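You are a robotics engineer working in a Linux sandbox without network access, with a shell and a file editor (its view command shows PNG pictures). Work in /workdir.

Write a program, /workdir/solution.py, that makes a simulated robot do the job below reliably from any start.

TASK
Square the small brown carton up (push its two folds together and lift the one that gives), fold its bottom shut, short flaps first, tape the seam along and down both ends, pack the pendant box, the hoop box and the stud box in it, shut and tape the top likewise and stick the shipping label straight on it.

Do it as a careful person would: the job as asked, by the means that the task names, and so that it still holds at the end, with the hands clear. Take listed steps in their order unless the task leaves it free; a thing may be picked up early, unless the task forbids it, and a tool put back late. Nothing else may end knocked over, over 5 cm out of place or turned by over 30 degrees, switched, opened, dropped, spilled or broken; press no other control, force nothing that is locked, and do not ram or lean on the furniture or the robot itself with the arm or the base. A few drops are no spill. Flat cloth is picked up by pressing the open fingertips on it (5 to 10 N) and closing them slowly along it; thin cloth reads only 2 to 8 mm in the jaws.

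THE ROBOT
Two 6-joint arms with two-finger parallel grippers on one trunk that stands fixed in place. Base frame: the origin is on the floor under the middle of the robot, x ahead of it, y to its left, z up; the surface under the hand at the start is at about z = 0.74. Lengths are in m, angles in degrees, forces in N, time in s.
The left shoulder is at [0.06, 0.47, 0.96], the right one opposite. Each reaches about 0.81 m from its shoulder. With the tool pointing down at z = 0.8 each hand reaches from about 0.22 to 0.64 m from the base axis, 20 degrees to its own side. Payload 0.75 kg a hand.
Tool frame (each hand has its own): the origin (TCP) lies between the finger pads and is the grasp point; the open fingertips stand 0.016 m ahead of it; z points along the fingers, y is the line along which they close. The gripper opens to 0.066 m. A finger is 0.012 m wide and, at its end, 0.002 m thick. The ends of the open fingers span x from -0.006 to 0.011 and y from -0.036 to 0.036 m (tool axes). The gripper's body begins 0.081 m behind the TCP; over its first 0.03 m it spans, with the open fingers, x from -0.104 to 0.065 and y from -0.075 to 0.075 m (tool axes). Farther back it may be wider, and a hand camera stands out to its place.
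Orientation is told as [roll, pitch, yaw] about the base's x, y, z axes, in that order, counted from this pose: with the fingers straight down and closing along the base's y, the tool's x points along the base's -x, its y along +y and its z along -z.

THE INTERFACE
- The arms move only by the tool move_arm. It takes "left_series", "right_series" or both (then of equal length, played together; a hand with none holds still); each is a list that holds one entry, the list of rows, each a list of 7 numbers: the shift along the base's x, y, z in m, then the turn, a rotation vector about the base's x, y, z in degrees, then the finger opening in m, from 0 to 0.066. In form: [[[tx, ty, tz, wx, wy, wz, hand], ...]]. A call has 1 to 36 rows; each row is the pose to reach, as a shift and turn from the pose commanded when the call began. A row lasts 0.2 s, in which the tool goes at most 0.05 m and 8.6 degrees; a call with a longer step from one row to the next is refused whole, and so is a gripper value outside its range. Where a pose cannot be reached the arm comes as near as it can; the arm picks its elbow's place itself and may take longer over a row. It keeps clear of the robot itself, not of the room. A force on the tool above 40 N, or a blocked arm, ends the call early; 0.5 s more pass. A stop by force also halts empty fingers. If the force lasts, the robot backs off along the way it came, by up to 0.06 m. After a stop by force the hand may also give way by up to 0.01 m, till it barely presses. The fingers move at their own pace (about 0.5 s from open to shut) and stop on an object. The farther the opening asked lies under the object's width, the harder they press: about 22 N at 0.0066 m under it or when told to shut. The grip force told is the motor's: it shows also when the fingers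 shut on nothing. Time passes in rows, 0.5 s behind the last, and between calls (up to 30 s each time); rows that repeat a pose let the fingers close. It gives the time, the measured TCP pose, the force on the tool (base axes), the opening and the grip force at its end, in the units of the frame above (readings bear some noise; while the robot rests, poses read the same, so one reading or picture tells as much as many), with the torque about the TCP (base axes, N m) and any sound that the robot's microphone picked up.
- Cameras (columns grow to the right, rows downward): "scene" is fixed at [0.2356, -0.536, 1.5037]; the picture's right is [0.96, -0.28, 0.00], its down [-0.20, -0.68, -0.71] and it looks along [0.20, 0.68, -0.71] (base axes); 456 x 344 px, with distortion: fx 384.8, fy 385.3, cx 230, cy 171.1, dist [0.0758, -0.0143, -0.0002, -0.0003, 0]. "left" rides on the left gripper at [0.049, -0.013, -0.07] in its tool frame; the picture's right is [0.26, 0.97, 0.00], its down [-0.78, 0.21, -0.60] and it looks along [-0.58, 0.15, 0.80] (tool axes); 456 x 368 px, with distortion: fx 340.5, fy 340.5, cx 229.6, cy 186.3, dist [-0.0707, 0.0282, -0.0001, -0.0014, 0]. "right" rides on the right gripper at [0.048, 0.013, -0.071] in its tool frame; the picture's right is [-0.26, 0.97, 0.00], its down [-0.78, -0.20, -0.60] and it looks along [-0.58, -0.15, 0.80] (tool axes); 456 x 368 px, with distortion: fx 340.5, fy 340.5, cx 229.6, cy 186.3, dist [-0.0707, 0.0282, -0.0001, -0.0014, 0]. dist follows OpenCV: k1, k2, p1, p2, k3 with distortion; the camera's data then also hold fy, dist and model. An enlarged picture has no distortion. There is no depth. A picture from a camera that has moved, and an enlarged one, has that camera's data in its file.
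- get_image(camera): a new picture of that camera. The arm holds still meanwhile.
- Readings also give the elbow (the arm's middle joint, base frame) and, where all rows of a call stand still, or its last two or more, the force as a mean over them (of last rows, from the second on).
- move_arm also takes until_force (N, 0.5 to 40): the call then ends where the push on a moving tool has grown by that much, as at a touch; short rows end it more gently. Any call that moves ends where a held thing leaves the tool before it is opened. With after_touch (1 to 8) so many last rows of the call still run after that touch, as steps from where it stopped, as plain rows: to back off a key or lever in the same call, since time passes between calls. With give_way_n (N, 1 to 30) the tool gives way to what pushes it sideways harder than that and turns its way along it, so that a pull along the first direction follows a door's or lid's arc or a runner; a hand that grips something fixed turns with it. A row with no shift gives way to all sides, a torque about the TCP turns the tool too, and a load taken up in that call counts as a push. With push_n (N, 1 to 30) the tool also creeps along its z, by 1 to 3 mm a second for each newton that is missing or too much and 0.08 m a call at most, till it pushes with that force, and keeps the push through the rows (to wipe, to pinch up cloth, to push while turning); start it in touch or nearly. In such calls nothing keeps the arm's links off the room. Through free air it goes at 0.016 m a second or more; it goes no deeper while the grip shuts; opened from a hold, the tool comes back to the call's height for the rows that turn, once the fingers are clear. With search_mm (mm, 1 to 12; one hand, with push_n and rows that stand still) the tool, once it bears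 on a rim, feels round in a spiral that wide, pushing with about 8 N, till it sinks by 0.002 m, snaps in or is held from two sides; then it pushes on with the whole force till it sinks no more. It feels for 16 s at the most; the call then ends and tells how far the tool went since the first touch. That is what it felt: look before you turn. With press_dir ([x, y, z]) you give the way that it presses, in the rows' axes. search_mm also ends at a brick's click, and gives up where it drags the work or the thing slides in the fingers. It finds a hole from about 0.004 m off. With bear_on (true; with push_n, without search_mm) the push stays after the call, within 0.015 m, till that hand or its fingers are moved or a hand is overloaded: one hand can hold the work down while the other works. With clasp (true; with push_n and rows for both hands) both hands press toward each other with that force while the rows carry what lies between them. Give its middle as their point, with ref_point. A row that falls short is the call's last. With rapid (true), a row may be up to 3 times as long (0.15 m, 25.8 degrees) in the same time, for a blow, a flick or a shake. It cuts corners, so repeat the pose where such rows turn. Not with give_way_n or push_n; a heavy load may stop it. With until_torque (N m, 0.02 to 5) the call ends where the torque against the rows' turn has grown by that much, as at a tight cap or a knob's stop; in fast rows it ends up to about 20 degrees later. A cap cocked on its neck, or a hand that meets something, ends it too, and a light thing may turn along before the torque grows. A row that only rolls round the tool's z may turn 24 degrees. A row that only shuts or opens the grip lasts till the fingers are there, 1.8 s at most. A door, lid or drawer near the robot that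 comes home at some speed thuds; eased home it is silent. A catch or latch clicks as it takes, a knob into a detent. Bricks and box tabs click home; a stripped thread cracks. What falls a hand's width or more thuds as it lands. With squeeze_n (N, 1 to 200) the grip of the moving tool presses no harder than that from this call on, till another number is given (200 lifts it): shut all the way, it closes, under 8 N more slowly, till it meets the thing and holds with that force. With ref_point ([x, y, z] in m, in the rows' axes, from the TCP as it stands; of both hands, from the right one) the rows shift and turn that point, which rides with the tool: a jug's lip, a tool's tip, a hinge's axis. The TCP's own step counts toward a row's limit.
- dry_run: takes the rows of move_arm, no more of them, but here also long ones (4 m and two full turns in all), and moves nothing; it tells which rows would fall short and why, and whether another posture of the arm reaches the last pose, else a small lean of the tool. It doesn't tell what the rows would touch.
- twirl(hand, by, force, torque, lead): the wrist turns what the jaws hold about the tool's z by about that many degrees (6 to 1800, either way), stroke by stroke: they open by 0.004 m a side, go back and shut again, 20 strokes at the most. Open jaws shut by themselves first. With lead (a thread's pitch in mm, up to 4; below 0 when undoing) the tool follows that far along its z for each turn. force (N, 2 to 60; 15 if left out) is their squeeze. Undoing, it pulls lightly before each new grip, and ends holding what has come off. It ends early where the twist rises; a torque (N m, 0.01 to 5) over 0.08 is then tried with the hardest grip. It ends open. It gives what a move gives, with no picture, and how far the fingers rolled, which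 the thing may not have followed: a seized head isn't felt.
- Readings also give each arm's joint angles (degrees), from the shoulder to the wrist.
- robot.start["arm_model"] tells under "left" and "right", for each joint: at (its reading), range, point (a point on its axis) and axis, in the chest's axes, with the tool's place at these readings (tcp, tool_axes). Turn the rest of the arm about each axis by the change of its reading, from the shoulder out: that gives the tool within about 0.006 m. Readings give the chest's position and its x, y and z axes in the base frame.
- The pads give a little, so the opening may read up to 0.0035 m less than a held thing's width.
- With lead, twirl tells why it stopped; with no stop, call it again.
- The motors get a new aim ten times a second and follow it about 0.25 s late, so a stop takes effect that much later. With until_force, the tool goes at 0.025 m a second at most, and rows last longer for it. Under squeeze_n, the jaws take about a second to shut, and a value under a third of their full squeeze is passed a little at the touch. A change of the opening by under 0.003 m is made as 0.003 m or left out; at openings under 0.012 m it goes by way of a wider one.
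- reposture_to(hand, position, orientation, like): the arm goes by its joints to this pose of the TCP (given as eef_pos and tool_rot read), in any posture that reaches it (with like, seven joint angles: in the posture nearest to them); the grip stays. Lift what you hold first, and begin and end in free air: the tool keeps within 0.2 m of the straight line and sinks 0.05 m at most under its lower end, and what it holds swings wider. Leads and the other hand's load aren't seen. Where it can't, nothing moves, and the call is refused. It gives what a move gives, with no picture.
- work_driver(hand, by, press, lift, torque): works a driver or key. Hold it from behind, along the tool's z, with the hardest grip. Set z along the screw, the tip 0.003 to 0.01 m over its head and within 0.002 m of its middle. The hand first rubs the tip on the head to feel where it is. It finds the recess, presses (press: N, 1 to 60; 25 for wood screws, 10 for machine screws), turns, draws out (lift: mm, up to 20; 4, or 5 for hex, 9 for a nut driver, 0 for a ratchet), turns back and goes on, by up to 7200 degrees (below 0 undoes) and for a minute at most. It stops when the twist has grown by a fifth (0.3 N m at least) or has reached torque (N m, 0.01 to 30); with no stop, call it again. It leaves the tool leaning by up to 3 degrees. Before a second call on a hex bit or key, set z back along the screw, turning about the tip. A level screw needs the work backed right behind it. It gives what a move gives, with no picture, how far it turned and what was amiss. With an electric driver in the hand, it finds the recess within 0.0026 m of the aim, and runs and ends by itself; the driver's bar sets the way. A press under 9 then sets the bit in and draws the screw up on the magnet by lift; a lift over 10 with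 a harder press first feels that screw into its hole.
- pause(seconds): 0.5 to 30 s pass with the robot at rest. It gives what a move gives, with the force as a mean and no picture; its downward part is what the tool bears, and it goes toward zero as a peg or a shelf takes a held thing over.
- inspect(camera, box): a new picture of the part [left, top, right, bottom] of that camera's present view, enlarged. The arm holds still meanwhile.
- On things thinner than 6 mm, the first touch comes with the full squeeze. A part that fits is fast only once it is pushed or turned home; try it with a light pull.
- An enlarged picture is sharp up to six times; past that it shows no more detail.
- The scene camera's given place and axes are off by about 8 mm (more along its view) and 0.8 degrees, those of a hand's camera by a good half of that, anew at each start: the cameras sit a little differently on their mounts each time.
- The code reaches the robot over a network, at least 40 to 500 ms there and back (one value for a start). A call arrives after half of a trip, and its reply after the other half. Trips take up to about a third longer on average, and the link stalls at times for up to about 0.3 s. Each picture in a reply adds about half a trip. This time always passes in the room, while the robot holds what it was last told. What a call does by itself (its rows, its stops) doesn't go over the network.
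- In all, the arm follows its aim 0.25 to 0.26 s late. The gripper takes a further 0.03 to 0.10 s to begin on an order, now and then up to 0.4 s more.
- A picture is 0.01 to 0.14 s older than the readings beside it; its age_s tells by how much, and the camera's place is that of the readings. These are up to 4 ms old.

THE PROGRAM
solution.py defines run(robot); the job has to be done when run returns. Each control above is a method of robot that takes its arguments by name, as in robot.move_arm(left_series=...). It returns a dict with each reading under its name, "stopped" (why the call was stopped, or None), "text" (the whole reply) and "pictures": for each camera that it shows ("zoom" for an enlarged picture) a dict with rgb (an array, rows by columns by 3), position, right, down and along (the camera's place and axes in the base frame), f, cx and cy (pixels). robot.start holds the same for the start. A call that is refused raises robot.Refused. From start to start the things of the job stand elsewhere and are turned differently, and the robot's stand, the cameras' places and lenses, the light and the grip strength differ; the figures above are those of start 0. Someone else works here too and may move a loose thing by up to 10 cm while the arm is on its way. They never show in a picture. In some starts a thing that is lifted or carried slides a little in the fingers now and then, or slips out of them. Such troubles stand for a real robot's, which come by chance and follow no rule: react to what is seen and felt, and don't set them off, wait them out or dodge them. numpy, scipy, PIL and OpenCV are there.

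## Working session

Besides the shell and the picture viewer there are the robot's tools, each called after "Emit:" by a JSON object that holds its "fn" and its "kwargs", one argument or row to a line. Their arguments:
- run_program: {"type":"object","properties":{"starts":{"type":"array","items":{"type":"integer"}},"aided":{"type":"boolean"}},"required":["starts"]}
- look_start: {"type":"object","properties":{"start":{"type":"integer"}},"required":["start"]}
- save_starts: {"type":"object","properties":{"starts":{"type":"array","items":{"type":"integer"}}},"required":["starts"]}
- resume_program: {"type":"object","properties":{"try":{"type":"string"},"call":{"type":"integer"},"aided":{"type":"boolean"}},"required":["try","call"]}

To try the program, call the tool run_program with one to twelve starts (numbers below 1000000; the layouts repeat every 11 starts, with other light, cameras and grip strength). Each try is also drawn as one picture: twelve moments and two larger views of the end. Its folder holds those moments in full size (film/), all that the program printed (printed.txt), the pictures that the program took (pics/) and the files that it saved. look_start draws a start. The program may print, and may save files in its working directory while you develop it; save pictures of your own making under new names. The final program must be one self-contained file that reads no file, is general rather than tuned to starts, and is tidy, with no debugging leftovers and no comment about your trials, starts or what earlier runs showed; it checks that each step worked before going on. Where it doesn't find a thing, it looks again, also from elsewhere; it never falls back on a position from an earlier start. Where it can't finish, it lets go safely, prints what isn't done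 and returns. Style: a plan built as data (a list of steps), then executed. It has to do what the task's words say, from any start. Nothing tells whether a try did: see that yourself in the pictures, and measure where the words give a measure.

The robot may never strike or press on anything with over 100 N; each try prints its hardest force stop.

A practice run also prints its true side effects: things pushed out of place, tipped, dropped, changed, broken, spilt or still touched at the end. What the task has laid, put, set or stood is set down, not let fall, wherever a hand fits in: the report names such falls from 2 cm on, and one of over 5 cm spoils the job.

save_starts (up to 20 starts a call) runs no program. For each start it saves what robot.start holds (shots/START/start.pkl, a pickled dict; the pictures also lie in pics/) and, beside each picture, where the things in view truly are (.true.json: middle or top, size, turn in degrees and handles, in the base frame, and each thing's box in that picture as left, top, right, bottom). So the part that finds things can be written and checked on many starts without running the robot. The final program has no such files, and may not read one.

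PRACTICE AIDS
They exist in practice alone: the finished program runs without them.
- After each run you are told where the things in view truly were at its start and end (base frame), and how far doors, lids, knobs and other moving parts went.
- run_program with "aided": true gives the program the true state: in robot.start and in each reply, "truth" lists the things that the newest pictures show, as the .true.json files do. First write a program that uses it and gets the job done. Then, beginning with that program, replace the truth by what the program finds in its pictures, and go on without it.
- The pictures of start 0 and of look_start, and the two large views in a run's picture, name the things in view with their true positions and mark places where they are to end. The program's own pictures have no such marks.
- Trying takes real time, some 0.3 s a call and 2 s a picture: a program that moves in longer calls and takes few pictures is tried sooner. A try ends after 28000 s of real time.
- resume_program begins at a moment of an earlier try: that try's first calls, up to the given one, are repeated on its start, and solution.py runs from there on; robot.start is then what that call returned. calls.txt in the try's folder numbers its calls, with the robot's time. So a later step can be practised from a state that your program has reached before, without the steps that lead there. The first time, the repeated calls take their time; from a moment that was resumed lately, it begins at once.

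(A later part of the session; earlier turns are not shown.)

```bash
cd /workdir; cat src/a_motion.py
```

```text
import functools
import itertools
import re

import cv2
import numpy as np
from scipy.optimize import least_squares
from scipy.sparse import coo_matrix
from scipy.sparse.csgraph import connected_components
from scipy.spatial.transform import Rotation

# ---------------------------------------------------------------- geometry

TABLE = 0.74
X, Y, UP = np.eye(3)
DOWN = np.diag([-1.0, 1.0, -1.0])   # the tool's axes with the fingers straight down
OPEN = 0.066                        # widest opening of the fingers
TIP = 0.016                         # the fingertips stand this far ahead of the TCP


class Failed(Exception):
    """A step did not work out."""


def turn(vector):
    return Rotation.from_rotvec(np.radians(vector)).as_matrix()


def turn_of(matrix):
    return np.degrees(Rotation.from_matrix(matrix).as_rotvec())


def spin(angle):
    c, s = cos(angle), sin(angle)
    return np.array([[c, -s, 0], [s, c, 0], [0, 0, 1]])


def pitch(angle):
    c, s = cos(angle), sin(angle)
    return np.array([[c, 0, s], [0, 1, 0], [-s, 0, c]])


def cos(angle):
    return np.cos(np.radians(angle))


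def sin(angle):
    return np.sin(np.radians(angle))


def atan(y, x):
    return np.degrees(np.arctan2(y, x))


def wrap(angle, period=360):
    return (angle + period / 2) % period - period / 2


def norm(vector):
    return np.linalg.norm(vector, axis=-1)


def unit(vector):
    return np.asarray(vector, float) / norm(vector)[..., None]


def heading(vector):
    return atan(vector[1], vector[0])


def toward(angle):
    return np.array([cos(angle), sin(angle), 0])


def at_height(point, z):
    return np.array([point[0], point[1], z])


def arc(angle, along, radius):
    """The point at that angle above a level direction."""
    return radius * (cos(angle) * along + sin(angle) * UP)


def frame(z, x):
    z = unit(z)
    x = unit(x - z * (x @ z))
    return np.column_stack([x, np.cross(z, x), z])


def tilt(course, lean, roll=0):
    """The tool leaning from straight down to point along a course; roll 0 has the camera below."""
    return spin(course) @ pitch(-lean) @ DOWN @ spin(roll)


def by_tip(tip, axes, opening=None):
    """The pose that puts the fingertips at a place."""
    return tip - TIP * axes[:, 2], axes, opening


# ---------------------------------------------------------------- arms

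JOINTS = [0, 1, 3, 4, 5, 6]                         # the readings that belong to real joints
UPPER_ARM, FOREARM, WRIST = (0.0596, 0.3), 0.3, 0.1997
LAG = np.array([.25, .68, .55, .22, .18, .35])      # degrees that friction holds each joint back
STIFFNESS = np.array([55, 300, 265, 48, 48, 10])  # N m for each radian
# Balls that fill the hand, in the tool's axes: x, y, z and radius. The first six move with the fingers.
GRIPPER = np.array([(0, 0, .008, .008), (0, 0, .008, .008), (.004, -.002, -.022, .012), (.004, .002, -.022, .012),
                    (.008, -.007, -.052, .015), (.008, .007, -.052, .015), (0, -.057, -.095, .02), (0, .057, -.095, .02),
                    (0, 0, -.1, .035), (.046, 0, -.082, .022), (-.095, 0, -.118, .026), (-.055, 0, -.135, .022),
                    (0, 0, -.15, .036), (0, 0, -.2, .04)])
NOTHING = np.zeros((0, 4))


class Hand:
    """One arm. p, R, w and q are what is wanted of it, pos and rot where it truly is."""

    def __init__(self, bot, side):
        self.bot, self.side = bot, side
        self.sign = 1 if side == 'left' else -1
        model = bot.last['arm_model'][side]
        self.shoulder = np.add(model['point'][1], bot.last['chest position'])
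        self.limits = np.array(model['range'])[JOINTS] + [2, -2]
        self.offset = np.zeros(6)       # true joint angles less their readings
        self.sag = np.zeros(6)          # readings less the command, at rest
        self.way = np.zeros(6)          # the sense in which each joint last turned
        self.load = NOTHING             # balls that fill what the hand holds
        self.w = float(np.clip(self.width, 0, OPEN))
        self.halt()

    def reading(self, name):
        return np.array(self.bot.last[f'{self.side}_{name}'])

    @property
    def width(self):
        return self.reading('gripper_width')

    @property
    def force(self):
        return self.reading('ft_force')

    @property
    def q_read(self):
        return self.reading('joint angles')[JOINTS]

    @property
    def pose_read(self):
        return self.reading('eef_pos'), Rotation.from_euler('xyz', self.reading('tool_rot'), True).as_matrix() @ DOWN

    @property
    def pos(self):
        return self.pose_read[0] + self.fk(self.q_read + self.offset)[0] - self.fk(self.q_read)[0]

    @property
    def rot(self):
        return self.fk(self.q_read + self.offset)[1]

    @property
    def lag(self):
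        return self.pos - self.p

    def chain(self, q):
        base = spin(-self.sign * q[0])
        elbow = self.shoulder + base @ pitch(q[1]) @ [UPPER_ARM[0], 0, UPPER_ARM[1]]
        fore = base @ pitch(q[1] + q[2])
        return elbow, elbow + FOREARM * fore[:, 2], fore @ spin(-self.sign * q[3]) @ pitch(q[4]) @ spin(-self.sign * q[5])

    def fk(self, q):
        _, wrist, axes = self.chain(q)
        return wrist + WRIST * axes[:, 2], axes

    def postures(self, p, axes):
        """The joint angles that reach a pose."""
        d = p - WRIST * axes[:, 2] - self.shoulder
        upper, kink = np.hypot(*UPPER_ARM), atan(*UPPER_ARM)
        c = (d @ d - upper ** 2 - FOREARM ** 2) / (2 * upper * FOREARM)
        if not -0.88 < c < 0.995:
            return []
        bend = np.degrees(np.arccos(c))
        lift = atan(np.hypot(d[0], d[1]), d[2]) - atan(FOREARM * sin(bend), upper + FOREARM * c) - kink
        m = (spin(heading(d)) @ pitch(lift + bend + kink)).T @ axes
        a, b, g = atan(m[1, 2], m[0, 2]), atan(np.hypot(m[0, 2], m[1, 2]), m[2, 2]), atan(m[2, 1], -m[2, 0])
        both = [np.array([-self.sign * heading(d), lift, bend + kink,
                          wrap(k - self.sign * a), s * b, wrap(k - self.sign * g)]) for k, s in ((0, 1), (180, -1))]
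        return [q for q in both if np.all((q > self.limits[:, 0]) & (q < self.limits[:, 1]))]

    def follow(self, q, poses):
        """The joint angles along a path, as far as the arm gets without a change of posture."""
        path = []
        for pose in poses:
            near = [s for s in self.postures(pose[0], pose[1]) if abs(s - q).max() < 50]
            if not near:
                break
            q = near[0]
            path.append(q)
        return path

    def pressing(self, pose, force, point):
        """The pose to aim at, so that the soft arm stands at a pose and pushes with a force at a point."""
        q = min(self.postures(*pose[:2]), key=lambda q: abs(q - self.q).max(), default=None)
        if q is None:
            return pose
        lever = (point - pose[0]) @ pose[1]
        moved = np.array([p + axes @ lever for p, axes in map(self.fk, q + np.degrees(np.eye(6) / 1000))])
        return (*self.fk(q + np.degrees(1000 * (moved - point) @ force / STIFFNESS)), *pose[2:])

    def balls(self, q):
        """Balls that fill the forearm, the hand and its load: their middles for each row of joint angles, and radii."""
        q = np.atleast_2d(q) * [-self.sign, 1, 1, -self.sign, 1, -self.sign]
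        upper, fore = (Rotation.from_euler('ZY', np.c_[q[:, 0], bend], True) for bend in (q[:, 1], q[:, 1] + q[:, 2]))
        elbow = self.shoulder + upper.apply([UPPER_ARM[0], 0, UPPER_ARM[1]])
        arm = elbow[:, None] + fore.apply(UP)[:, None] * np.linspace(0, FOREARM, 7)[:, None]
        held = np.vstack([GRIPPER, self.load]) + [0, 0, WRIST, 0]
        held[:6, 1] += np.tile([-0.5, 0.5], 3) * self.width
        axes = (fore * Rotation.from_euler('ZYZ', q[:, 3:], True)).as_matrix()
        hand = arm[:, -1:] + held[:, :3] @ axes.transpose(0, 2, 1)
        return np.concatenate([hand, arm[:, :-1]], 1), np.r_[held[:, 3], [0.035] * 6]

    def halt(self):
        """Takes the place where the arm stands for its command."""
        self.command, self.way = self.pose_read, np.zeros(6)
        self.p, self.R, self.q = self.pos, self.rot, self.q_read + self.offset

    def aim(self, q, way):
        return q - self.offset + LAG * way - self.sag

    def trim(self):
        """At rest in free air, what is left between the wanted and the reached angles is sag."""
        if abs(self.q[4]) > 8:
            self.sag = np.clip(self.sag + self.q_read + self.offset - self.q, -4, 4)


def densify(start, poses, step, swing):
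    """Fills in rows between poses for one or both hands; None keeps the value before."""
    now, rows = list(start), []
    for k in range(max(map(len, poses))):
        goals = [[a if b is None else b for a, b in itertools.zip_longest(c, track[min(k, len(track) - 1)])]
                 for c, track in zip(now, poses)]
        turns = [turn_of(g[1] @ c[1].T) for c, g in zip(now, goals)]
        n = max(max(norm(g[0] - c[0]) / step, norm(t) / swing) for c, g, t in zip(now, goals, turns))
        n = max(1, int(np.ceil(n - 1e-6)))
        for f in np.arange(1, n + 1) / n:
            rows.append([(c[0] + (g[0] - c[0]) * f, turn(t * f) @ c[1], c[2] + (g[2] - c[2]) * f)
                         for c, g, t in zip(now, goals, turns)])
        now = goals
    return list(zip(*rows))


class Block:
    """An upright box that the arms keep clear of."""

    def __init__(self, centre, size, top, yaw=0):
        self.centre, self.half, self.top, self.axes = at_height(centre, 0), np.array(size) / 2, top, spin(yaw)

    def distance(self, points):
        beside = abs((points - self.centre) @ self.axes)[..., :2] - self.half
        return np.maximum(beside.max(-1), points[..., 2] - self.top)


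class Bot:
    """Moves the two arms in true coordinates."""

    def __init__(self, robot):
        self.robot, self.last, self.heard = robot, robot.start, ''
        self.left, self.right = self.hands = Hand(self, 'left'), Hand(self, 'right')
        self.blocks = {'table': Block((1, 0), (1.7, 3), TABLE), 'stand': Block((0, 0), (0.356, 1.3), 0.833)}

    def call(self, name, **arguments):
        reply = getattr(self.robot, name)(**arguments)
        if 'left_eef_pos' in reply:
            self.last = reply
        self.heard += ' '.join(re.findall(r'heard: (.*)', reply['text']))
        return reply

    def play(self, tracks, step=0.035, swing=6.5, free=False, **options):
        """Takes one or both hands through poses (place, axes, opening). Tells whether they got through."""
        hands = list(tracks)
        dense = densify([(h.p, h.R, h.w) for h in hands], [tracks[h] for h in hands], step, swing)
        rows = {h: self.rows(h, poses) for h, poses in zip(hands, dense)}
        for first in range(0, len(dense[0]), 36):
            part = {h: rows[h][first:first + 36] for h in hands}
            series = {f'{h.side}_series': [[[*map(float, p - h.command[0]), *map(float, turn_of(R @ h.command[1].T)),
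                                             float(np.clip(pose[2], 0, OPEN))] for (p, R), pose, *_ in part[h]]]
                      for h in hands}
            reply = self.call('move_arm', **series, **options)
            for h in hands:
                h.command, (h.p, h.R, h.w), h.q, h.way = part[h][-1]
            if reply['stopped'] or any('out of reach' in key for key in reply):
                row = re.search(r'row (\d+)', reply['stopped'] or '')
                for h in hands:
                    h.w = part[h][min(int(row[1]), len(part[h])) - 1 if row else -1][1][2]
                    h.halt()
                return False
        if free:
            for h in hands:
                h.trim()
        return True

    @staticmethod
    def rows(hand, poses):
        path = hand.follow(hand.q, poses)
        if len(path) < len(poses):
            raise Failed(f'the {hand.side} hand cannot reach {np.round(poses[len(path)][0], 3)}')
        rows, last, way, (p, axes) = [], hand.q, hand.way, hand.command
        for pose, q in zip(poses, path):
            way, last = np.clip(way + (q - last) / 0.06, -1, 1), q
            goal = hand.fk(hand.aim(q, way))
            shift, swing = goal[0] - p, turn_of(goal[1] @ axes.T)
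            p = p + shift * min(1, 0.049 / (norm(shift) + 1e-9))
            axes = turn(swing * min(1, 8.4 / (norm(swing) + 1e-9))) @ axes
            rows.append(((p, axes), pose, q, way))
        return rows

    def go(self, hand, *poses, **options):
        return self.play({hand: poses}, **options)

    def fly(self, hand, *poses, **options):
        return self.play({hand: poses}, free=True, **options)

    def shift(self, hand, vector, **options):
        return self.go(hand, (hand.p + vector,), **options)

    def grip(self, hand, opening, **options):
        return self.go(hand, (None, None, opening), **options)

    def settle(self, goals, most=0.02):
        """Aims beyond the goals till the hands are truly there."""
        for _ in range(3):
            if max(norm(h.pos - goal) for h, goal in goals.items()) > 0.0015:
                self.play({h: [(goal + np.clip(h.p - h.pos, -most, most),)] for h, goal in goals.items()})

    def track(self, hand, poses, most=0.015, **options):
        """Goes from pose to pose, making up at each for what the hand fell short at the one before."""
        lead = np.zeros(3)
        for p, *rest in poses:
            self.go(hand, (p + lead, *rest), **options)
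            lead = np.clip(lead - 0.8 * (hand.pos - p), -most, most)

    def clearance(self, hand, q, ignore=()):
        """For each row of joint angles, the distance from the things round the arm."""
        middles, radii = hand.balls(q)
        return np.min([block.distance(middles) - radii for name, block in self.blocks.items() if name not in ignore], (0, 2))

    def apart(self, hand, q):
        """For each row of joint angles, the distance from the other arm."""
        other = self.hands[hand is self.left]
        (middles, radii), (others, their_radii) = hand.balls(q), other.balls(other.q)
        return (norm(middles[:, :, None] - others) - radii[:, None] - their_radii).min((1, 2))

    def posture_for(self, hand, poses, ignore=(), margin=0.008):
        """Joint angles at the first pose from which the arm can go through all poses, or None."""
        dense = densify([(poses[0][0], poses[0][1], 0)], [poses], 0.03, 8)[0]
        best = None, -np.inf
        for q in hand.postures(*poses[0][:2]):
            path = np.array(hand.follow(q, dense))
            if len(path) == len(dense) and self.clearance(hand, path, ignore).min() > margin:
                room = min((path - hand.limits[:, 0]).min(), (hand.limits[:, 1] - path).min())
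                score = min(room, 20) + min(abs(path[:, 4]).min(), 15) - abs(q - hand.q).sum() / 40
                if room > 5 and path[:, 2].min() > 30 and score > best[1]:
                    best = q, score
        return best[0]

    def travel(self, hand, poses, ignore=(), margin=0.008):
        """Brings the hand through free air to the first of the poses, in a posture that suits them all."""
        goal = self.posture_for(hand, poses, ignore, margin)
        if goal is None:
            raise Failed(f'the {hand.side} hand has no posture for {np.round(poses[0][0], 3)}')
        if len(poses[0]) > 2 and poses[0][2] is not None and abs(poses[0][2] - hand.w) > 0.002:
            self.grip(hand, poses[0][2])
        self.move_joints(hand, goal)

    def move_joints(self, hand, goal):
        """Goes by the joints, and by way of other postures where the direct way is not free.
        A hand with a load keeps pointing downward."""
        def room(q):
            middles = hand.balls(q)[0]
            hanging = middles[:, 13, 2] - middles[:, 12, 2] + 0.015 if len(hand.load) else 1
            return np.minimum(np.minimum(self.clearance(hand, q), self.apart(hand, q) - 0.01), hanging)

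        def score(corners):
            path = np.vstack([np.linspace(a, b, int(abs(b - a).max() / 4) + 2) for a, b in zip(corners, corners[1:])])
            near_ends = [left + abs(path - end).max(1) / 1500 for left, end in zip(at_ends, corners[[0, -1]])]
            short = (room(path) - np.min(near_ends, 0).clip(max=0.03)).min()
            return min(short, 0) - abs(np.diff(corners, axis=0) * [1, 1, 1, 0.4, 0.6, 0.3]).sum() / 40000, short

        def search(count):
            line = corners = np.linspace(hand.q, goal, count + 2)
            result = score(line)
            for number in range(900):
                trial = (line if number < 150 else corners).copy()
                trial[1:-1] += chance.normal(0, 1, (count, 6)) * [20, 20, 20, 30, 25, 30] * chance.choice([0.15, 0.4, 1.2])
                trial[1:-1] = np.clip(trial[1:-1], np.r_[-60, -60, 30, hand.limits[3:, 0] + 6], np.r_[110, 60, 150, hand.limits[3:, 1] - 6])
                result, corners = max((result, corners), (score(trial), trial), key=lambda pair: pair[0])
                if number > 300 and result[1] >= 0:
                    break
            return result, corners

        at_ends, chance = room([hand.q, goal]) - 0.004, np.random.default_rng(0)
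        best = np.array([hand.q, goal])
        result = score(best)
        for attempt in range(14):
            if result[1] >= -0.001 * attempt:
                break
            result, best = max((result, best), search(2 + attempt % 2), key=lambda pair: pair[0])
        if result[1] < -0.018:
            raise Failed(f'the {hand.side} arm finds no free way')
        for a, b in zip(best, best[1:]):
            for q in np.linspace(a, b, int(abs(b - a).max() / 70) + 2)[1:]:
                self.hop(hand, q)
        hand.trim()

    def hop(self, hand, q):
        way = np.clip(hand.way + (q - hand.q) / 0.06, -1, 1)
        aim = np.clip(hand.aim(q, way), *hand.limits.T)
        p, axes = hand.fk(aim)
        try:
            self.call('reposture_to', hand=hand.side, position=p.tolist(), like=np.insert(aim, 2, 0).tolist(),
                      orientation=Rotation.from_matrix(axes @ DOWN).as_euler('xyz', True).tolist())
        except self.robot.Refused as refusal:
            if abs(q - hand.q).max() < 12:
                raise Failed(f'the {hand.side} arm cannot move on: {refusal}')
            self.hop(hand, (hand.q + q) / 2)
            return self.hop(hand, q)
        hand.command, hand.q, hand.way = (p, axes), q, way
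        hand.p, hand.R = hand.fk(q)

    def touch(self, hand, direction, distance):
        """Steps along a direction till something stands in the way."""
        push = -hand.force @ direction
        for _ in range(int(distance / 0.003)):
            before = hand.pos
            self.shift(hand, 0.003 * direction)
            push, earlier = -hand.force @ direction, push
            if (hand.pos - before) @ direction < 0.0006 and push > earlier + 3:
                return True
        return False
```

```bash
cd /workdir; cat src/d_things.py src/e_job.py
```

```text
# ---------------------------------------------------------------- the things of the job

HALF_LONG, HALF_WIDE, CARD = 0.1, 0.075, 0.004      # the carton's inside, and its card
LONG_RIM, SHORT_RIM, FLAP = 0.0457, 0.0418, 0.076   # the hinges' distance from the middle, and the flaps' length
BOX = np.array([0.09, 0.055, 0.034])
LABEL, LABEL_LEVEL = np.array([0.09, 0.06]), TABLE + 0.075
BOX_HUES = {'pendant box': (-0.17, 0.3, -0.4), 'hoop box': (-0.1, -0.49, 0), 'stud box': (0.52, 0.13, 0.21)}
WHITE, RED = (0.6, 0.06, 0.06), (-0.3, 0.49, 0.07)
CELL = 0.005
GRID = np.stack(np.meshgrid(np.arange(0.14, 0.8, CELL), np.arange(-0.75, 0.75, CELL), [0], indexing='ij'), -1)[:, :, 0]

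# The tape gun's axes start at its hub: x from the handle to the nose, z up as it lies on the table.
ROLLER, HANDLE, GUN_LEVEL = np.array([0.1075, -0.06, 0]), np.array([-0.0835, -0.027, 0]), TABLE + 0.029
GUN = [slab((-0.187, -0.0585), (-0.038, -0.016), (-0.015, 0.015)), drum(np.zeros(2), 0.054, (-0.024, 0.024)),
       drum(np.zeros(2), 0.038, (0.024, 0.026)), drum(ROLLER[:2], 0.0125, (-0.024, 0.026))]


def carton_solids(corner, folds, legs):
    """The walls, with those flaps that are not folded yet, and the upper flaps. x runs along the carton and z through it.
    Walls and folds go left, right, near, far."""
    long, wide = HALF_LONG * X, HALF_WIDE * toward(corner)
    walls, flaps = [], []
    for k, (middle, along) in enumerate(((-long, wide), (long, wide), (-wide, long), (wide, long))):
        out = np.cross(unit(along), UP)
        out *= np.sign(out @ middle)
        half, middle, across, rim = norm(along), middle + CARD / 2 * out, (-CARD / 2, CARD / 2), (SHORT_RIM, LONG_RIM)[k // 2]
        height = -rim - FLAP * legs, rim + FLAP * (folds is None)
        walls += placed([slab((-half, half), across, height)], middle, np.c_[unit(along), out, UP])
        if folds is not None:
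            flaps += placed([slab((0.002 - half, half - 0.002), across, (0, FLAP))], middle + rim * UP,
                            np.c_[unit(along), arc(folds[k], out, 1), arc(90 + folds[k], out, 1)])
    return walls + flaps


def likeness(views, points, hue, masked=False):
    """How much the pictures show a hue at each of the points, from 0 to 1."""
    total, seen, leeway = 0, 0, (0.45 if hue[0] > 0 else 0.9, 0.2, 0.2)
    for view in views:
        pixels = view.project(points)
        valid = view.shows(pixels) & ~(masked & view.at(view.arms, pixels))
        total, seen = total + valid * np.exp(-norm((view.at(view.hues, pixels) - hue) / leeway) ** 2), seen + valid
    return total / (seen + 0.3)


def peaks(image, count):
    """The places on the table at which a map stands out from what lies round them."""
    image = cv2.blur(image, (11, 11)) - 1.5 * cv2.blur(image, (35, 35))
    for _ in range(count):
        place = GRID[np.unravel_index(image.argmax(), image.shape)]
        image[norm(GRID - place) < 0.05] = -1
        yield place


class Thing:
    """Something to be found in pictures. Its values begin with x, y and yaw."""
    level, hue, patch = TABLE, None, None   # the height, hue and half size of a plain part round its origin
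    radius, stray, masked, enough, sure = 0.09, 0.024, True, 0.4, 0.6
    spread, turns = [0.01, 0.01, 5], np.arange(0, 180, 6.0)

    def __init__(self, name):
        self.name, self.values = name, np.zeros(len(self.spread))

    @property
    def centre(self):
        return at_height(self.values, self.level)

    @property
    def axes(self):
        return spin(self.values[2])

    def facing(self, views, point):
        """The views that show a point best."""
        views = [view for view in views if view.shows(view.project(point), 15)]
        return sorted(views, key=lambda view: norm(view.project(point) - np.divide(view.size, 2)))[:6]

    def score(self, views, values):
        score = agreement(views, self.shape(values), self.masked)
        if self.hue is not None:
            spots = np.array(list(itertools.product(*np.outer(self.patch, np.linspace(-1, 1, 7)), [0])))
            points = at_height(values, self.level) + spots @ spin(values[2]).T
            score *= min(1, 3.5 * likeness(views, points, self.hue, self.masked).mean())
        return score

    def best(self, views, values, reach, turns, step, count=2):
        views = self.facing(views, at_height(values, self.level))
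        fits = [fit(views, self.shape, guess, self.spread, self.masked)
                for guess in sweep(views, self.shape, values, reach, turns, step, self.masked, count if views else 0)]
        return max([(self.score(views, found), found) for found in fits], key=lambda pair: pair[0], default=(0, values))

    def anywhere(self, views):
        places = peaks(likeness(views, GRID + self.level * UP, self.hue), 4)
        return [self.best(views, place, 0.024, self.turns, 0.004) for place in places]

    def update(self, views, near=True, far=True):
        """Seeks it near where it was, then farther off. Tells whether it was found."""
        results = [self.best(views, self.values, self.stray, np.arange(-9, 10, 3.0), self.stray / 8) if near else (0, self.values)]
        if views and far and results[0][0] < self.sure:
            results += self.anywhere(views)
        self.quality, values = max(results, key=lambda pair: pair[0])
        if self.quality >= self.enough:
            self.values = values
        return self.quality >= self.enough


class Box(Thing):
    level, patch = LID, (0.038, 0.021)

    def __init__(self, name):
        super().__init__(name)
        self.hue = BOX_HUES[name]

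    def shape(self, values):
        return placed([slab(*np.outer(BOX, [-0.5, 0.5]))], at_height(values, LID - BOX[2] / 2), spin(values[2]))


class Label(Thing):
    """The label on its feeder; its yaw points from the free end inward."""
    level, hue, patch, radius, masked, turns = LABEL_LEVEL, WHITE, (0.04, 0.026), 0.11, False, np.arange(-60, 61, 5.0)

    @property
    def tip(self):
        return self.centre - LABEL[0] / 2 * self.axes[:, 0]

    def shape(self, values):
        solids = [slab(*np.outer(LABEL, [-0.5, 0.5]), (-0.0005, 0)),
                  slab((-0.021, 0.097), (-0.06, 0.06), (TABLE - LABEL_LEVEL, -0.001))]
        return placed(solids, at_height(values, LABEL_LEVEL), spin(values[2]))


class Gun(Thing):
    level, hue, patch, radius, turns = GUN_LEVEL + 0.026, RED, (0.024, 0.024), 0.17, np.arange(-180, 180, 5.0)

    def shape(self, values):
        return placed(GUN, at_height(values, GUN_LEVEL), spin(values[2]))


class Blank(Thing):
    """The carton on its side: x, y and yaw of the wall on the table, and the angle at which the next one rises."""
    radius, enough, sure, spread = 0.23, 0.42, 0.6, [0.01, 0.01, 5, 3]

    @property
    def hinge(self):
        """The middle of the right edge of the wall on the table."""
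        return self.centre + HALF_LONG * self.axes[:, 0] + CARD / 2 * UP

    def shape(self, values):
        axes = np.c_[toward(values[2]), UP, toward(values[2] - 90)]
        middle = at_height(values, TABLE + CARD) + axes @ (HALF_WIDE * toward(values[3]))
        return placed(carton_solids(values[3], None, True), middle, axes)

    def anywhere(self, views):
        if self.values[3] > 10:
            return [self.best(views, np.r_[self.values[:3], rise], 0.12, np.arange(-12, 13, 4.0), 0.006, 1)
                    for rise in range(4, 95, 8)]

        def outline(values):
            return placed([slab((-0.177, 0.177), (-0.12, 0.12), (0, 2 * CARD))], at_height(values, TABLE), spin(values[2]))

        patch, results = np.array([0.42, 0.15, TABLE]), []
        for x, y, yaw in sweep(self.facing(views, patch), outline, patch * [1, 1, 0], 0.24, np.arange(0, 180, 3.0), 0.008):
            for way in (yaw, yaw - 180):
                guess = np.r_[[x, y] - HALF_WIDE * toward(way)[:2], way, 2]
                results.append(self.best(views, guess, 0.009, np.arange(-3, 4, 1.5), 0.003, 1))
        return results


class Carton(Thing):
    """The carton on end: x, y and yaw, the angle of its corners, and how far the four upper flaps are folded."""
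    radius, stray, enough, sure, spread = 0.17, 0.048, 0.28, 0.45, [0.01, 0.01, 5, 4, 6, 6, 6, 6]
    legs = True     # the lower flaps are still open, and it stands on them

    @property
    def middle(self):
        return at_height(self.values, TABLE + LONG_RIM + (FLAP if self.legs else CARD / 2))

    @property
    def level(self):
        return self.middle[2] + SHORT_RIM

    @property
    def folds(self):
        return self.values[4:]

    def shape(self, values):
        return placed(carton_solids(values[3], values[4:], self.legs), at_height(values, self.middle[2]), spin(values[2]))

    def anywhere(self, views):
        return [self.best(views, self.values, 0.12, np.arange(-36, 37, 4.0), 0.006, 3)]

    def read_fold(self, views, k, low, high):
        """Finds how far a flap is folded, between two bounds."""
        def shown(angle):
            self.values[4 + k] = angle
            solids = self.shape(self.values)
            return sum((trace(view, solids, 0.0025, True, [4 + k])[4] - 0.3).sum() for view in views)

        self.values = self.values.copy()
        self.values[4 + k] = max(np.arange(low, high + 1, 2.5), key=shown)


def table_edge(wood):
    """How far ahead of the robot the table begins, given a map of where wood shows."""
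    profile = np.percentile(wood[:45, 40:200], 70, axis=1)
    return GRID[np.flatnonzero(profile < 0.5 * np.median(profile[-8:])).max(initial=0), 0, 0]


def bare_up_to(wood, near, right, left):
    """How far ahead a strip of the table is bare."""
    x, y = GRID[:, 0, 0], GRID[0, :, 1]
    taken = (cv2.medianBlur(wood.astype(np.float32), 5)[:, (y > right) & (y < left)] < 0.25).sum(1) > 3
    return x[taken & (x > near)].min(initial=x[-1])


# ---------------------------------------------------------------- looking and reaching

PARK = np.array([0.0, -40, 135, 0, 75, 0])
# Postures from which the hand cameras see the table from many sides.
LOOKS = np.array([[82, -10, 138, -85, 57, -25], [28, 17, 82, 7, 76, -80], [25, 4, 96, 9, 57, -117],
                  [6, 17, 97, -108, -88, -146], [6, -2, 140, 101, 69, 16], [87, 28, 80, 110, -64, 41],
                  [86, 43, 61, 108, -93, 87], [85, -9, 139, 89, -64, 149], [51, 46, 37, 8, 86, 122],
                  [59, 36, 58, -3, 81, 78]], float)
SIGHT = unit([-0.43, 0, 0.89])      # the way in which a hand camera looks past the fingers


class Bench:
    """Knows where the things are, and gets the hands to them."""

    def __init__(self, robot):
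        self.bot = Bot(robot)
        self.left, self.right = self.hands = self.bot.hands
        self.eyes = Eyes(self.bot)
        self.boxes = {name: Box(name) for name in BOX_HUES}
        self.label, self.gun, self.blank, self.carton = Label('label'), Gun('tape gun'), Blank('carton'), Carton('carton')

    def park(self, *hands):
        for hand in hands or self.hands:
            if abs(hand.q - PARK).max() > 3:
                self.bot.move_joints(hand, PARK)

    def survey(self):
        """Looks at the table from many sides, which tells the errors of joints and cameras, and finds all things."""
        blocks = self.bot.blocks
        blocks.update(things=Block((0.6, 0), (0.9, 1.4), TABLE + 0.11), back=Block((0.85, 0), (0.56, 1.4), 1.1))
        for hand in self.hands:
            self.bot.hop(hand, hand.q - [0, 2, 0, 0, 0, 0])
        self.park()
        views = [self.eyes.zoom(np.array([x, y, LID]), 0.17) for x, y in ((.42, -.1), (.42, .15), (.42, .4), (.62, .2))]
        views = [view for view in views if view]
        for hand in self.hands:
            for q in LOOKS:
                self.bot.move_joints(hand, q)
                views.append(self.eyes.look(hand))
            self.park(hand)
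        self.eyes.calibrate(views)
        for thing in (*self.boxes.values(), self.label, self.gun, self.blank):
            if not thing.update(views, near=False):
                raise Failed(f'the {thing.name} is not to be seen')
            self.note(thing)
        wood = likeness(views, GRID + TABLE * UP, WOOD, True)
        self.edge = table_edge(wood)
        del blocks['things'], blocks['back']
        blocks['leaflet'] = Block((bare_up_to(wood, 0.5, 0.25, 0.38) + 0.25, 0.275), (0.4, 0.35), 1.1)
        blocks['display'] = Block((bare_up_to(wood, 0.4, -0.65, -0.3) + 0.2, -0.65), (0.4, 0.6), 1.1)
        blocks['wall'] = Block((0.5, self.gun.values[1] + 0.35), (1, 0.4), 1.6)

    def note(self, thing):
        """Has the arms keep clear of a thing."""
        along, yaw = thing.axes[:, 0], thing.values[2]
        if isinstance(thing, Box):
            block = Block(thing.centre, BOX[:2], LID, yaw)
        elif thing is self.label:
            block = Block(thing.centre + 0.026 * along, (0.142, 0.12), LABEL_LEVEL, yaw)
        elif thing is self.gun:
            block = Block(thing.centre - 0.034 * along, (0.31, 0.13), thing.level, yaw)
        elif thing is self.blank:
            run, rise = 2 * HALF_WIDE * toward(thing.values[3])[:2]
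            block = Block(thing.centre + run / 2 * along, (0.21 + abs(run), 0.24), TABLE + 2 * CARD + rise, yaw)
        else:
            block = Block(thing.centre, (0.208, 0.158), thing.level + 0.008 + FLAP * cos(thing.folds.min()), yaw)
        self.bot.blocks[thing.name] = block

    def glance(self, thing):
        """Pictures of a thing from all cameras that face it."""
        views = [self.eyes.zoom(thing.centre, thing.radius)]
        for hand in self.hands:
            ray = (thing.centre - hand.pos) @ hand.rot - LENS * [1, hand.sign, 1]
            if 0.1 < norm(ray) < 0.6 and unit(ray) @ (LENS_AXES[:, 2] * [1, hand.sign, 1]) > cos(28):
                views.append(self.eyes.look(hand))
        views = [view for view in views if view]
        for view, hand in itertools.product(views, self.hands):
            middles, radii = hand.balls(hand.q_read + hand.offset)
            view.cover(middles[0, len(GRIPPER):-6], radii[len(GRIPPER):-6])
        return views

    def peer(self, hand, point, aside=0):
        """Holds a hand's camera over a place, if it can."""
        course = heading(point - hand.shoulder)
        for lean, distance, swing in itertools.product((0, 15, -15, 30), (0.28, 0.22), (aside, aside / 2, -20, 20)):
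            axes = tilt(course + swing, lean)
            pose = point - axes @ (distance * SIGHT + LENS), axes, OPEN
            q = self.bot.posture_for(hand, [pose], margin=0.03)
            if q is not None and self.bot.apart(hand, q)[0] > 0.05:
                self.bot.travel(hand, [pose])
                return True
        return False

    def find(self, thing, free=None):
        """Looks where a thing is now. The free hands may move for a better view."""
        free, found = self.hands if free is None else free, thing.update(self.glance(thing))
        for aside in (0, 40, -40) if free else ():
            if found:
                break
            self.park(*free)
            views = [self.eyes.zoom(thing.centre, thing.radius + 0.1)]
            for hand in free:
                if self.peer(hand, thing.centre, aside):
                    views.append(self.eyes.look(hand))
                    self.park(hand)
            found = thing.update([view for view in views if view])
        if not found:
            raise Failed(f'the {thing.name} is not to be seen')
        self.note(thing)

    def choose(self, route, options, ignore=()):
        """The first option, a hand and what else a route takes, with which that hand can go the route."""
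        return next((option for option in options if self.bot.posture_for(option[0], route(*option), ignore) is not None), None)

    def approach(self, thing, route, options, ignore=(), free=None):
        """Brings a hand to the start of a route at a thing and makes sure that the thing is still there."""
        for _ in range(4):
            option = self.choose(route, options, (thing.name, *ignore))
            if option is None:
                break
            hand = option[0]
            self.bot.travel(hand, route(*option), (thing.name, *ignore))
            self.find(thing, free)
            poses = route(*option)
            if norm(poses[0][0] - hand.p) < 0.025 and norm(turn_of(poses[0][1] @ hand.R.T)) < 12:
                self.bot.fly(hand, poses[0])
                return hand, poses
        raise Failed(f'no hand gets at the {thing.name}')

    def drag(self, thing, hands, spot, top, shift, swing=0):
        """Presses the spread fingertips on a spot of a thing and draws it along the table."""
        def route(hand, lean, roll, way):
            axes = tilt(thing.values[2] + way, lean, roll)
            tip = at_height(thing.centre + thing.axes @ spot, top + 0.003)
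            return [by_tip(tip + 0.09 * UP + 0.03 * axes[:, 0], axes, OPEN), by_tip(tip, axes), by_tip(tip + shift, spin(swing) @ axes)]

        ways = (0, 180) if thing is self.blank else (90, -90)
        options = list(itertools.product(hands, (0, 15, 28), (0, 180), ways))
        hand, (_, start, end) = self.approach(thing, route, options, ['table', *self.boxes])
        self.bot.fly(hand, (start[0] + 0.012 * UP,))
        self.bot.go(hand, start, step=0.006)
        self.bot.go(hand, start, start, start, (end[0] + 0.004 * unit(shift + 1e-9), end[1]), step=0.012, swing=3, push_n=7)
        self.bot.shift(hand, 0.05 * UP, step=0.02)
        self.bot.hop(hand, hand.q - [0, 4, 0, 0, 0, 0])
        thing.values = thing.values + np.r_[shift[:2] + ((np.eye(3) - spin(swing)) @ thing.axes @ spot)[:2], swing,
                                            np.zeros(len(thing.values) - 3)]
        self.note(thing)
```

```bash
cd /workdir; cat src/f_boxes.py src/g_erect.py src/g_move.py
```

```text
# ---------------------------------------------------------------- the boxes

BOX_GRIP = LID - 0.002      # the TCP's height on a box


class Boxes(Bench):
    def holds_box(self, hand):
        return BOX[1] - 0.008 < hand.width < BOX[1] + 0.005

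    def take_box(self, hand, pose):
        self.bot.fly(hand, (pose[0] + 0.028 * UP,), step=0.02)
        self.bot.settle({hand: hand.p})
        self.bot.go(hand, pose, step=0.008)
        self.bot.grip(hand, 0)

    def move_box(self, box, goal, via):
        """Carries a box low over the table and sets it down lengthwise to the robot's side."""
        def route(hand, way, lean, roll, end):
            axes = tilt(box.values[2] + way, lean, roll)
            grip, low = at_height(box.centre, BOX_GRIP), BOX_GRIP + 0.019
            return [(grip + 0.08 * UP + 0.04 * axes[:, 0], axes, OPEN), (grip, axes), (at_height(grip, low), axes),
                    (at_height(via, low), tilt(end, lean, roll)), (at_height(goal, low),), (at_height(goal, BOX_GRIP),)]

        def options(hand):
            return [(hand, way, lean, roll, end) for lean in (0, 15, 28) for roll in (0, 180) for way in (0, 180)
                    for end in (90, -90)]

        ignore = (*self.boxes, 'label', 'carton')
        for _ in range(6):
            if norm(box.centre - at_height(goal, LID)) < 0.02 and abs(wrap(box.values[2] - 90, 180)) < 15:
                return
            beside = box.centre + np.outer([-0.055, 0.055], box.axes[:, 1])
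            if self.bot.blocks['label'].distance(beside).min() < 0.005:
                self.drag(box, (self.right, self.left), np.zeros(3), LID, -0.06 * self.label.axes[:, 0])
                continue
            hand, stop = self.right, goal
            if self.choose(route, options(hand), ignore) is None:
                self.park(self.right)
                hand, stop, kept = self.left, np.array([self.edge + 0.12, 0]), (goal, via)
                goal = via = stop
            _, poses = self.approach(box, route, options(hand), ignore)
            self.take_box(hand, poses[1])
            if self.holds_box(hand):
                height = hand.pos[2]
                self.bot.fly(hand, *poses[2:5], step=0.025)
            if self.holds_box(hand):
                self.bot.go(hand, (at_height(hand.p, height + 0.001),), step=0.005)
                box.values = np.r_[stop, 90]
            self.bot.grip(hand, OPEN)
            self.bot.fly(hand, (hand.p + 0.08 * UP,))
            self.find(box)
            if hand is self.left:
                goal, via = kept
                self.park(hand)
        raise Failed(f'the {box.name} does not get out of the way')

    def clear_boxes(self):
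        """Lines the boxes up at the right, to make room for the carton."""
        x = max(self.edge + 0.075, 0.29)
        via = np.array([x, -0.3])
        for y, box in zip((-0.6, -0.49, -0.38), sorted(self.boxes.values(), key=lambda box: norm(box.values[:2] - via))):
            self.move_box(box, np.array([x, y]), via)
        self.park()


# ---------------------------------------------------------------- squaring the carton up

class Erecting(Bench):
    def slide_blank(self):
        """Draws the flat carton to where both hands reach its folds."""
        blank = self.blank
        place = np.array([min(np.clip(self.edge + 0.115, 0.31, 0.35), self.label.tip[0] - 0.135), 0.02, TABLE])
        for _ in range(8):
            swing, spot, goal = wrap(-90 - blank.values[2]), 0.02 * X, place
            if abs(swing) > 15:
                spot, goal = HALF_WIDE * X, np.array([0.365, 0.21, TABLE])
            shift = goal - blank.centre - blank.axes @ spot
            if abs(swing) < 5 and abs(shift[0]) < 0.012 and abs(shift[1]) < 0.02:
                return
            self.drag(blank, [self.left], spot, TABLE + 0.01, shift, swing)
            self.peer(self.left, blank.centre + 0.05 * blank.axes[:, 0])
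            self.find(blank)
        raise Failed('the flat carton does not slide into place')

    def touch_table(self, hand, tip, axes):
        poses = [by_tip(at_height(tip, TABLE + z), axes, 0) for z in (0.08, 0.03, 0.014)]
        self.bot.travel(hand, poses, ['table', 'carton'])
        self.bot.fly(hand, poses[1])
        self.bot.go(hand, poses[2], step=0.008)
        if not self.bot.touch(hand, -UP, 0.036):
            raise Failed(f'the {hand.side} hand does not feel the table')

    def feel(self, hand, direction, height):
        """Steps along at one height till the hand is held back."""
        for _ in range(14):
            self.bot.shift(hand, 0.005 * direction + 0.7 * (height - hand.pos[2]) * UP)
            if -hand.lag @ direction > 0.005:
                return
        raise Failed('the folds of the carton are not where they were seen')

    def lift_fold(self):
        """Pushes the folds together and lifts the right one, which gives."""
        bot, left, right, blank = self.bot, self.left, self.right, self.blank
        yaw, u = blank.values[2], blank.axes[:, 0]
        self.touch_table(left, blank.centre - 0.12 * u, tilt(yaw, 19, 180))
        self.touch_table(right, blank.centre + 0.27 * u, tilt(yaw + 180, 15))
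        height = right.pos[2] + 0.005
        bot.go(right, (at_height(right.p, height),))
        self.feel(right, -u, height)
        hinge = right.pos + TIP * right.R[:, 2] - 0.015 * u - arc(2, u, 2 * HALF_WIDE)

        def at(rise):
            ease = np.clip((rise - 35) / 30, 0, 1) * (0.009 * u - 0.003 * UP)
            return by_tip(hinge + arc(rise, u, 2 * HALF_WIDE) + ease, tilt(yaw + 180, 15 + rise / 4))

        bot.go(right, *map(at, (10, 20, 30, 40, 50, 60, 70, 77)), step=0.01)
        bot.go(right, *map(at, range(70, 29, -10)), step=0.02)
        bot.fly(right, (right.p + 0.07 * u + 0.02 * UP,))
        blank.values = np.r_[blank.values[:2] - 0.015 * u[:2], yaw, 30]
        self.find(blank, ())

    def overbend(self):
        """Takes the raised fold between the spread fingers and bends it well past square, since it springs back."""
        bot, left, right, blank = self.bot, self.left, self.right, self.blank
        yaw, u = blank.values[2], blank.axes[:, 0]

        def at(rise, up=0.0, lean=20.0):
            axes = tilt(yaw + 180, lean, 90)
            front = axes[:, 1] * -np.sign(axes[:, 1] @ u)
            return by_tip(hinge + arc(rise, u, 2 * HALF_WIDE) + up * UP - OPEN / 2 * front, axes, OPEN)

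        hinge = blank.hinge - 0.03 * u + 0.006 * UP
        start = at(18)
        bot.fly(right, (start[0] + 0.03 * u + 0.07 * UP, *start[1:]), (start[0] + 0.04 * UP,))
        bot.go(right, start, step=0.012)
        self.feel(right, -u, start[0][2])
        hinge = hinge + right.p - start[0]
        bot.go(right, *[at(rise, 0.002) for rise in range(26, 51, 8)], step=0.01)
        heel = left.p + left.R @ [-0.006, 0, TIP]
        bot.go(left, *[by_tip(heel + 0.006 * axes[:, 0], axes) for axes in (tilt(yaw, lean, 180) for lean in (25, 31, 37))], swing=3)
        bot.go(right, at(60, 0.001), at(70, 0, 18), at(80, -0.001, 15), at(87, -0.003, 12), at(90, -0.006, 12), step=0.01)
        bot.shift(left, 0.012 * UP - 0.02 * u, step=0.01)
        bot.fly(left, (left.p - 0.1 * u + 0.04 * UP,), (left.p - 0.15 * u + 0.15 * UP,))
        bot.go(right, *[at(rise, np.interp(rise, [100, 120], [-0.007, 0]), np.interp(rise, [90, 110, 143], [12, 10, 22]))
                        for rise in (100, 110, 120, 130, 137, 143)], step=0.01)
        bot.go(right, *[at(rise, 0.004, 16) for rise in range(132, 91, -10)], step=0.01)
        bot.fly(right, (right.p + 0.04 * u + 0.06 * UP,), (right.p + 0.2 * u + 0.08 * UP,))
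        blank.values = np.r_[blank.values[:3], 86]
        self.note(blank)
        self.find(blank)


# ---------------------------------------------------------------- carrying the carton

LIFT = 0.018    # the carton is carried this far over the table


def rolled(place, angle):
    """A stop for the carton on the table, rolled from its side onto its top flaps (90) or its bottom (-90):
    its middle, its axes (along, bottom to top, across) and the hands' lean toward its top."""
    height = (LONG_RIM + (FLAP if angle > 0 else CARD / 2)) * abs(sin(angle)) + (HALF_WIDE + CARD) * cos(angle)
    return at_height(place, TABLE + height), spin(place[2]) @ turn(-angle * X), np.interp(angle, [-90, 0], [-11, 15])


def carried(stops):
    """From the first of the stops to the last, by way of all of them lifted."""
    return [stops[0], *[(middle + LIFT * UP, *rest) for middle, *rest in stops], stops[-1]]


class Carrying(Bench):
    def at_end(self, hand, stop, gap=HALF_LONG + CARD, offset=0.0, up=0.0):
        middle, axes, lean = stop
        tip = middle + axes @ [-hand.sign * gap, 0.014, offset] + up * UP
        return by_tip(tip, axes @ frame([hand.sign * cos(lean), sin(lean), 0], -Y), OPEN)

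    def clasp(self, thing, route, offset=0.0):
        """Clasps the carton by its ends between the spread fingertips of both hands, and takes it along a route."""
        def pose(hand, stop, gap, up=0.0):
            return self.at_end(hand, stop, gap, offset, up)

        def both(stops, gap, up=0.0, **options):
            self.bot.play({hand: [pose(hand, stop, gap, up) for stop in stops] for hand in self.hands}, **options)

        wall = HALF_LONG + CARD
        for _ in range(4):
            stops = route()
            for hand in self.hands:
                self.bot.travel(hand, [pose(hand, stops[0], wall + 0.06, 0.04), *[pose(hand, stop, wall) for stop in stops]],
                                [thing.name, 'label', 'tape gun'], 0.002)
            self.find(thing)
            if all(norm(pose(hand, route()[0], wall + 0.06, 0.04)[0] - hand.p) < 0.02 for hand in self.hands):
                break
        first, *stops = route()
        both([first], wall + 0.04, free=True)
        both([first], wall + 0.022, free=True, step=0.01)
        both([first], wall - 0.011, free=True, step=0.008)
        tips = [hand.pos + TIP * hand.rot[:, 2] for hand in self.hands]
        gap = (tips[1] - tips[0]) @ first[1][:, 0] / 2
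        for hand in self.hands:
            hand.p = pose(hand, first, gap)[0]
        both(stops[:-1], gap, step=0.015, swing=5)
        both(stops[-1:], gap, step=0.004)
        both(stops[-1:], gap + 0.022, step=0.006, free=True)
        both(stops[-1:], wall + 0.05, 0.03, step=0.012, free=True)

    def work_place(self):
        """Where both hands reach all flaps and the gun can pass: x, y and yaw."""
        return np.array([max(0.4, self.edge + 0.125), 0.145, -104])

    def stand_up(self):
        """Stands the open carton on its top flaps, with its bottom up."""
        blank, place = self.blank, self.work_place()

        def route():
            middle = blank.centre + CARD * UP + arc(blank.values[3], blank.axes[:, 0], HALF_WIDE)
            start = np.array([max(middle[0], 0.335), place[1], -90])
            return carried([(middle, blank.axes, 15), *[rolled(start + (place - start) * angle / 90, angle) for angle in range(0, 91, 10)]])

        self.clasp(blank, route, 0.022)
        self.carton.values = np.r_[place, 90, 0, 0, 0, 0]
        self.find(self.carton)

    def turn_over(self):
        """Turns the carton onto its taped bottom. Its open flaps swing away from the robot, short of the label."""
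        carton, (near, far) = self.carton, np.minimum(self.label.tip[0] - np.array([0.155, 0.11]), 0.37)

        def place(angle):
            return np.array([np.interp(angle, [-70, -20], [far, near]), 0.09, -94])

        self.clasp(carton, lambda: carried([rolled(carton.values, 90), *[rolled(place(angle), angle) for angle in range(90, -91, -10)]]))
        carton.legs, carton.values = False, np.r_[place(-90), 90, 0, 0, 0, 0]
        self.find(carton)

    def shove(self, place):
        """Carries the carton elsewhere while it stands on its flaps, and slides it there once it stands on its bottom."""
        carton = self.carton

        def route():
            stops = [rolled(values, 90 if carton.legs else -90) for values in (carton.values, place)]
            return carried(stops) if carton.legs else [*stops, stops[-1]]

        self.clasp(carton, route)
        carton.values = np.r_[place, carton.values[3:]]
        self.find(carton)

    def keep_at(self, place, leeway):
        for slack in (1, 1, 1.5, 2):
            if np.all(abs(self.carton.values[:3] - place) < slack * np.array(leeway)):
                return
            self.shove(place)
        raise Failed('the carton does not get into place')

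    def place_for_folding(self):
        self.keep_at(self.work_place(), [0.02, 0.025, 7])

    def place_for_taping(self):
        self.keep_at(self.work_place() + [-0.005, -0.04, 3], [0.02, 0.018, 6])

    def place_for_packing(self):
        self.keep_at(np.array([np.clip(self.label.tip[0] - 0.11, self.edge + 0.07, 0.37), -0.02, -90]), [0.02, 0.02, 7])
```

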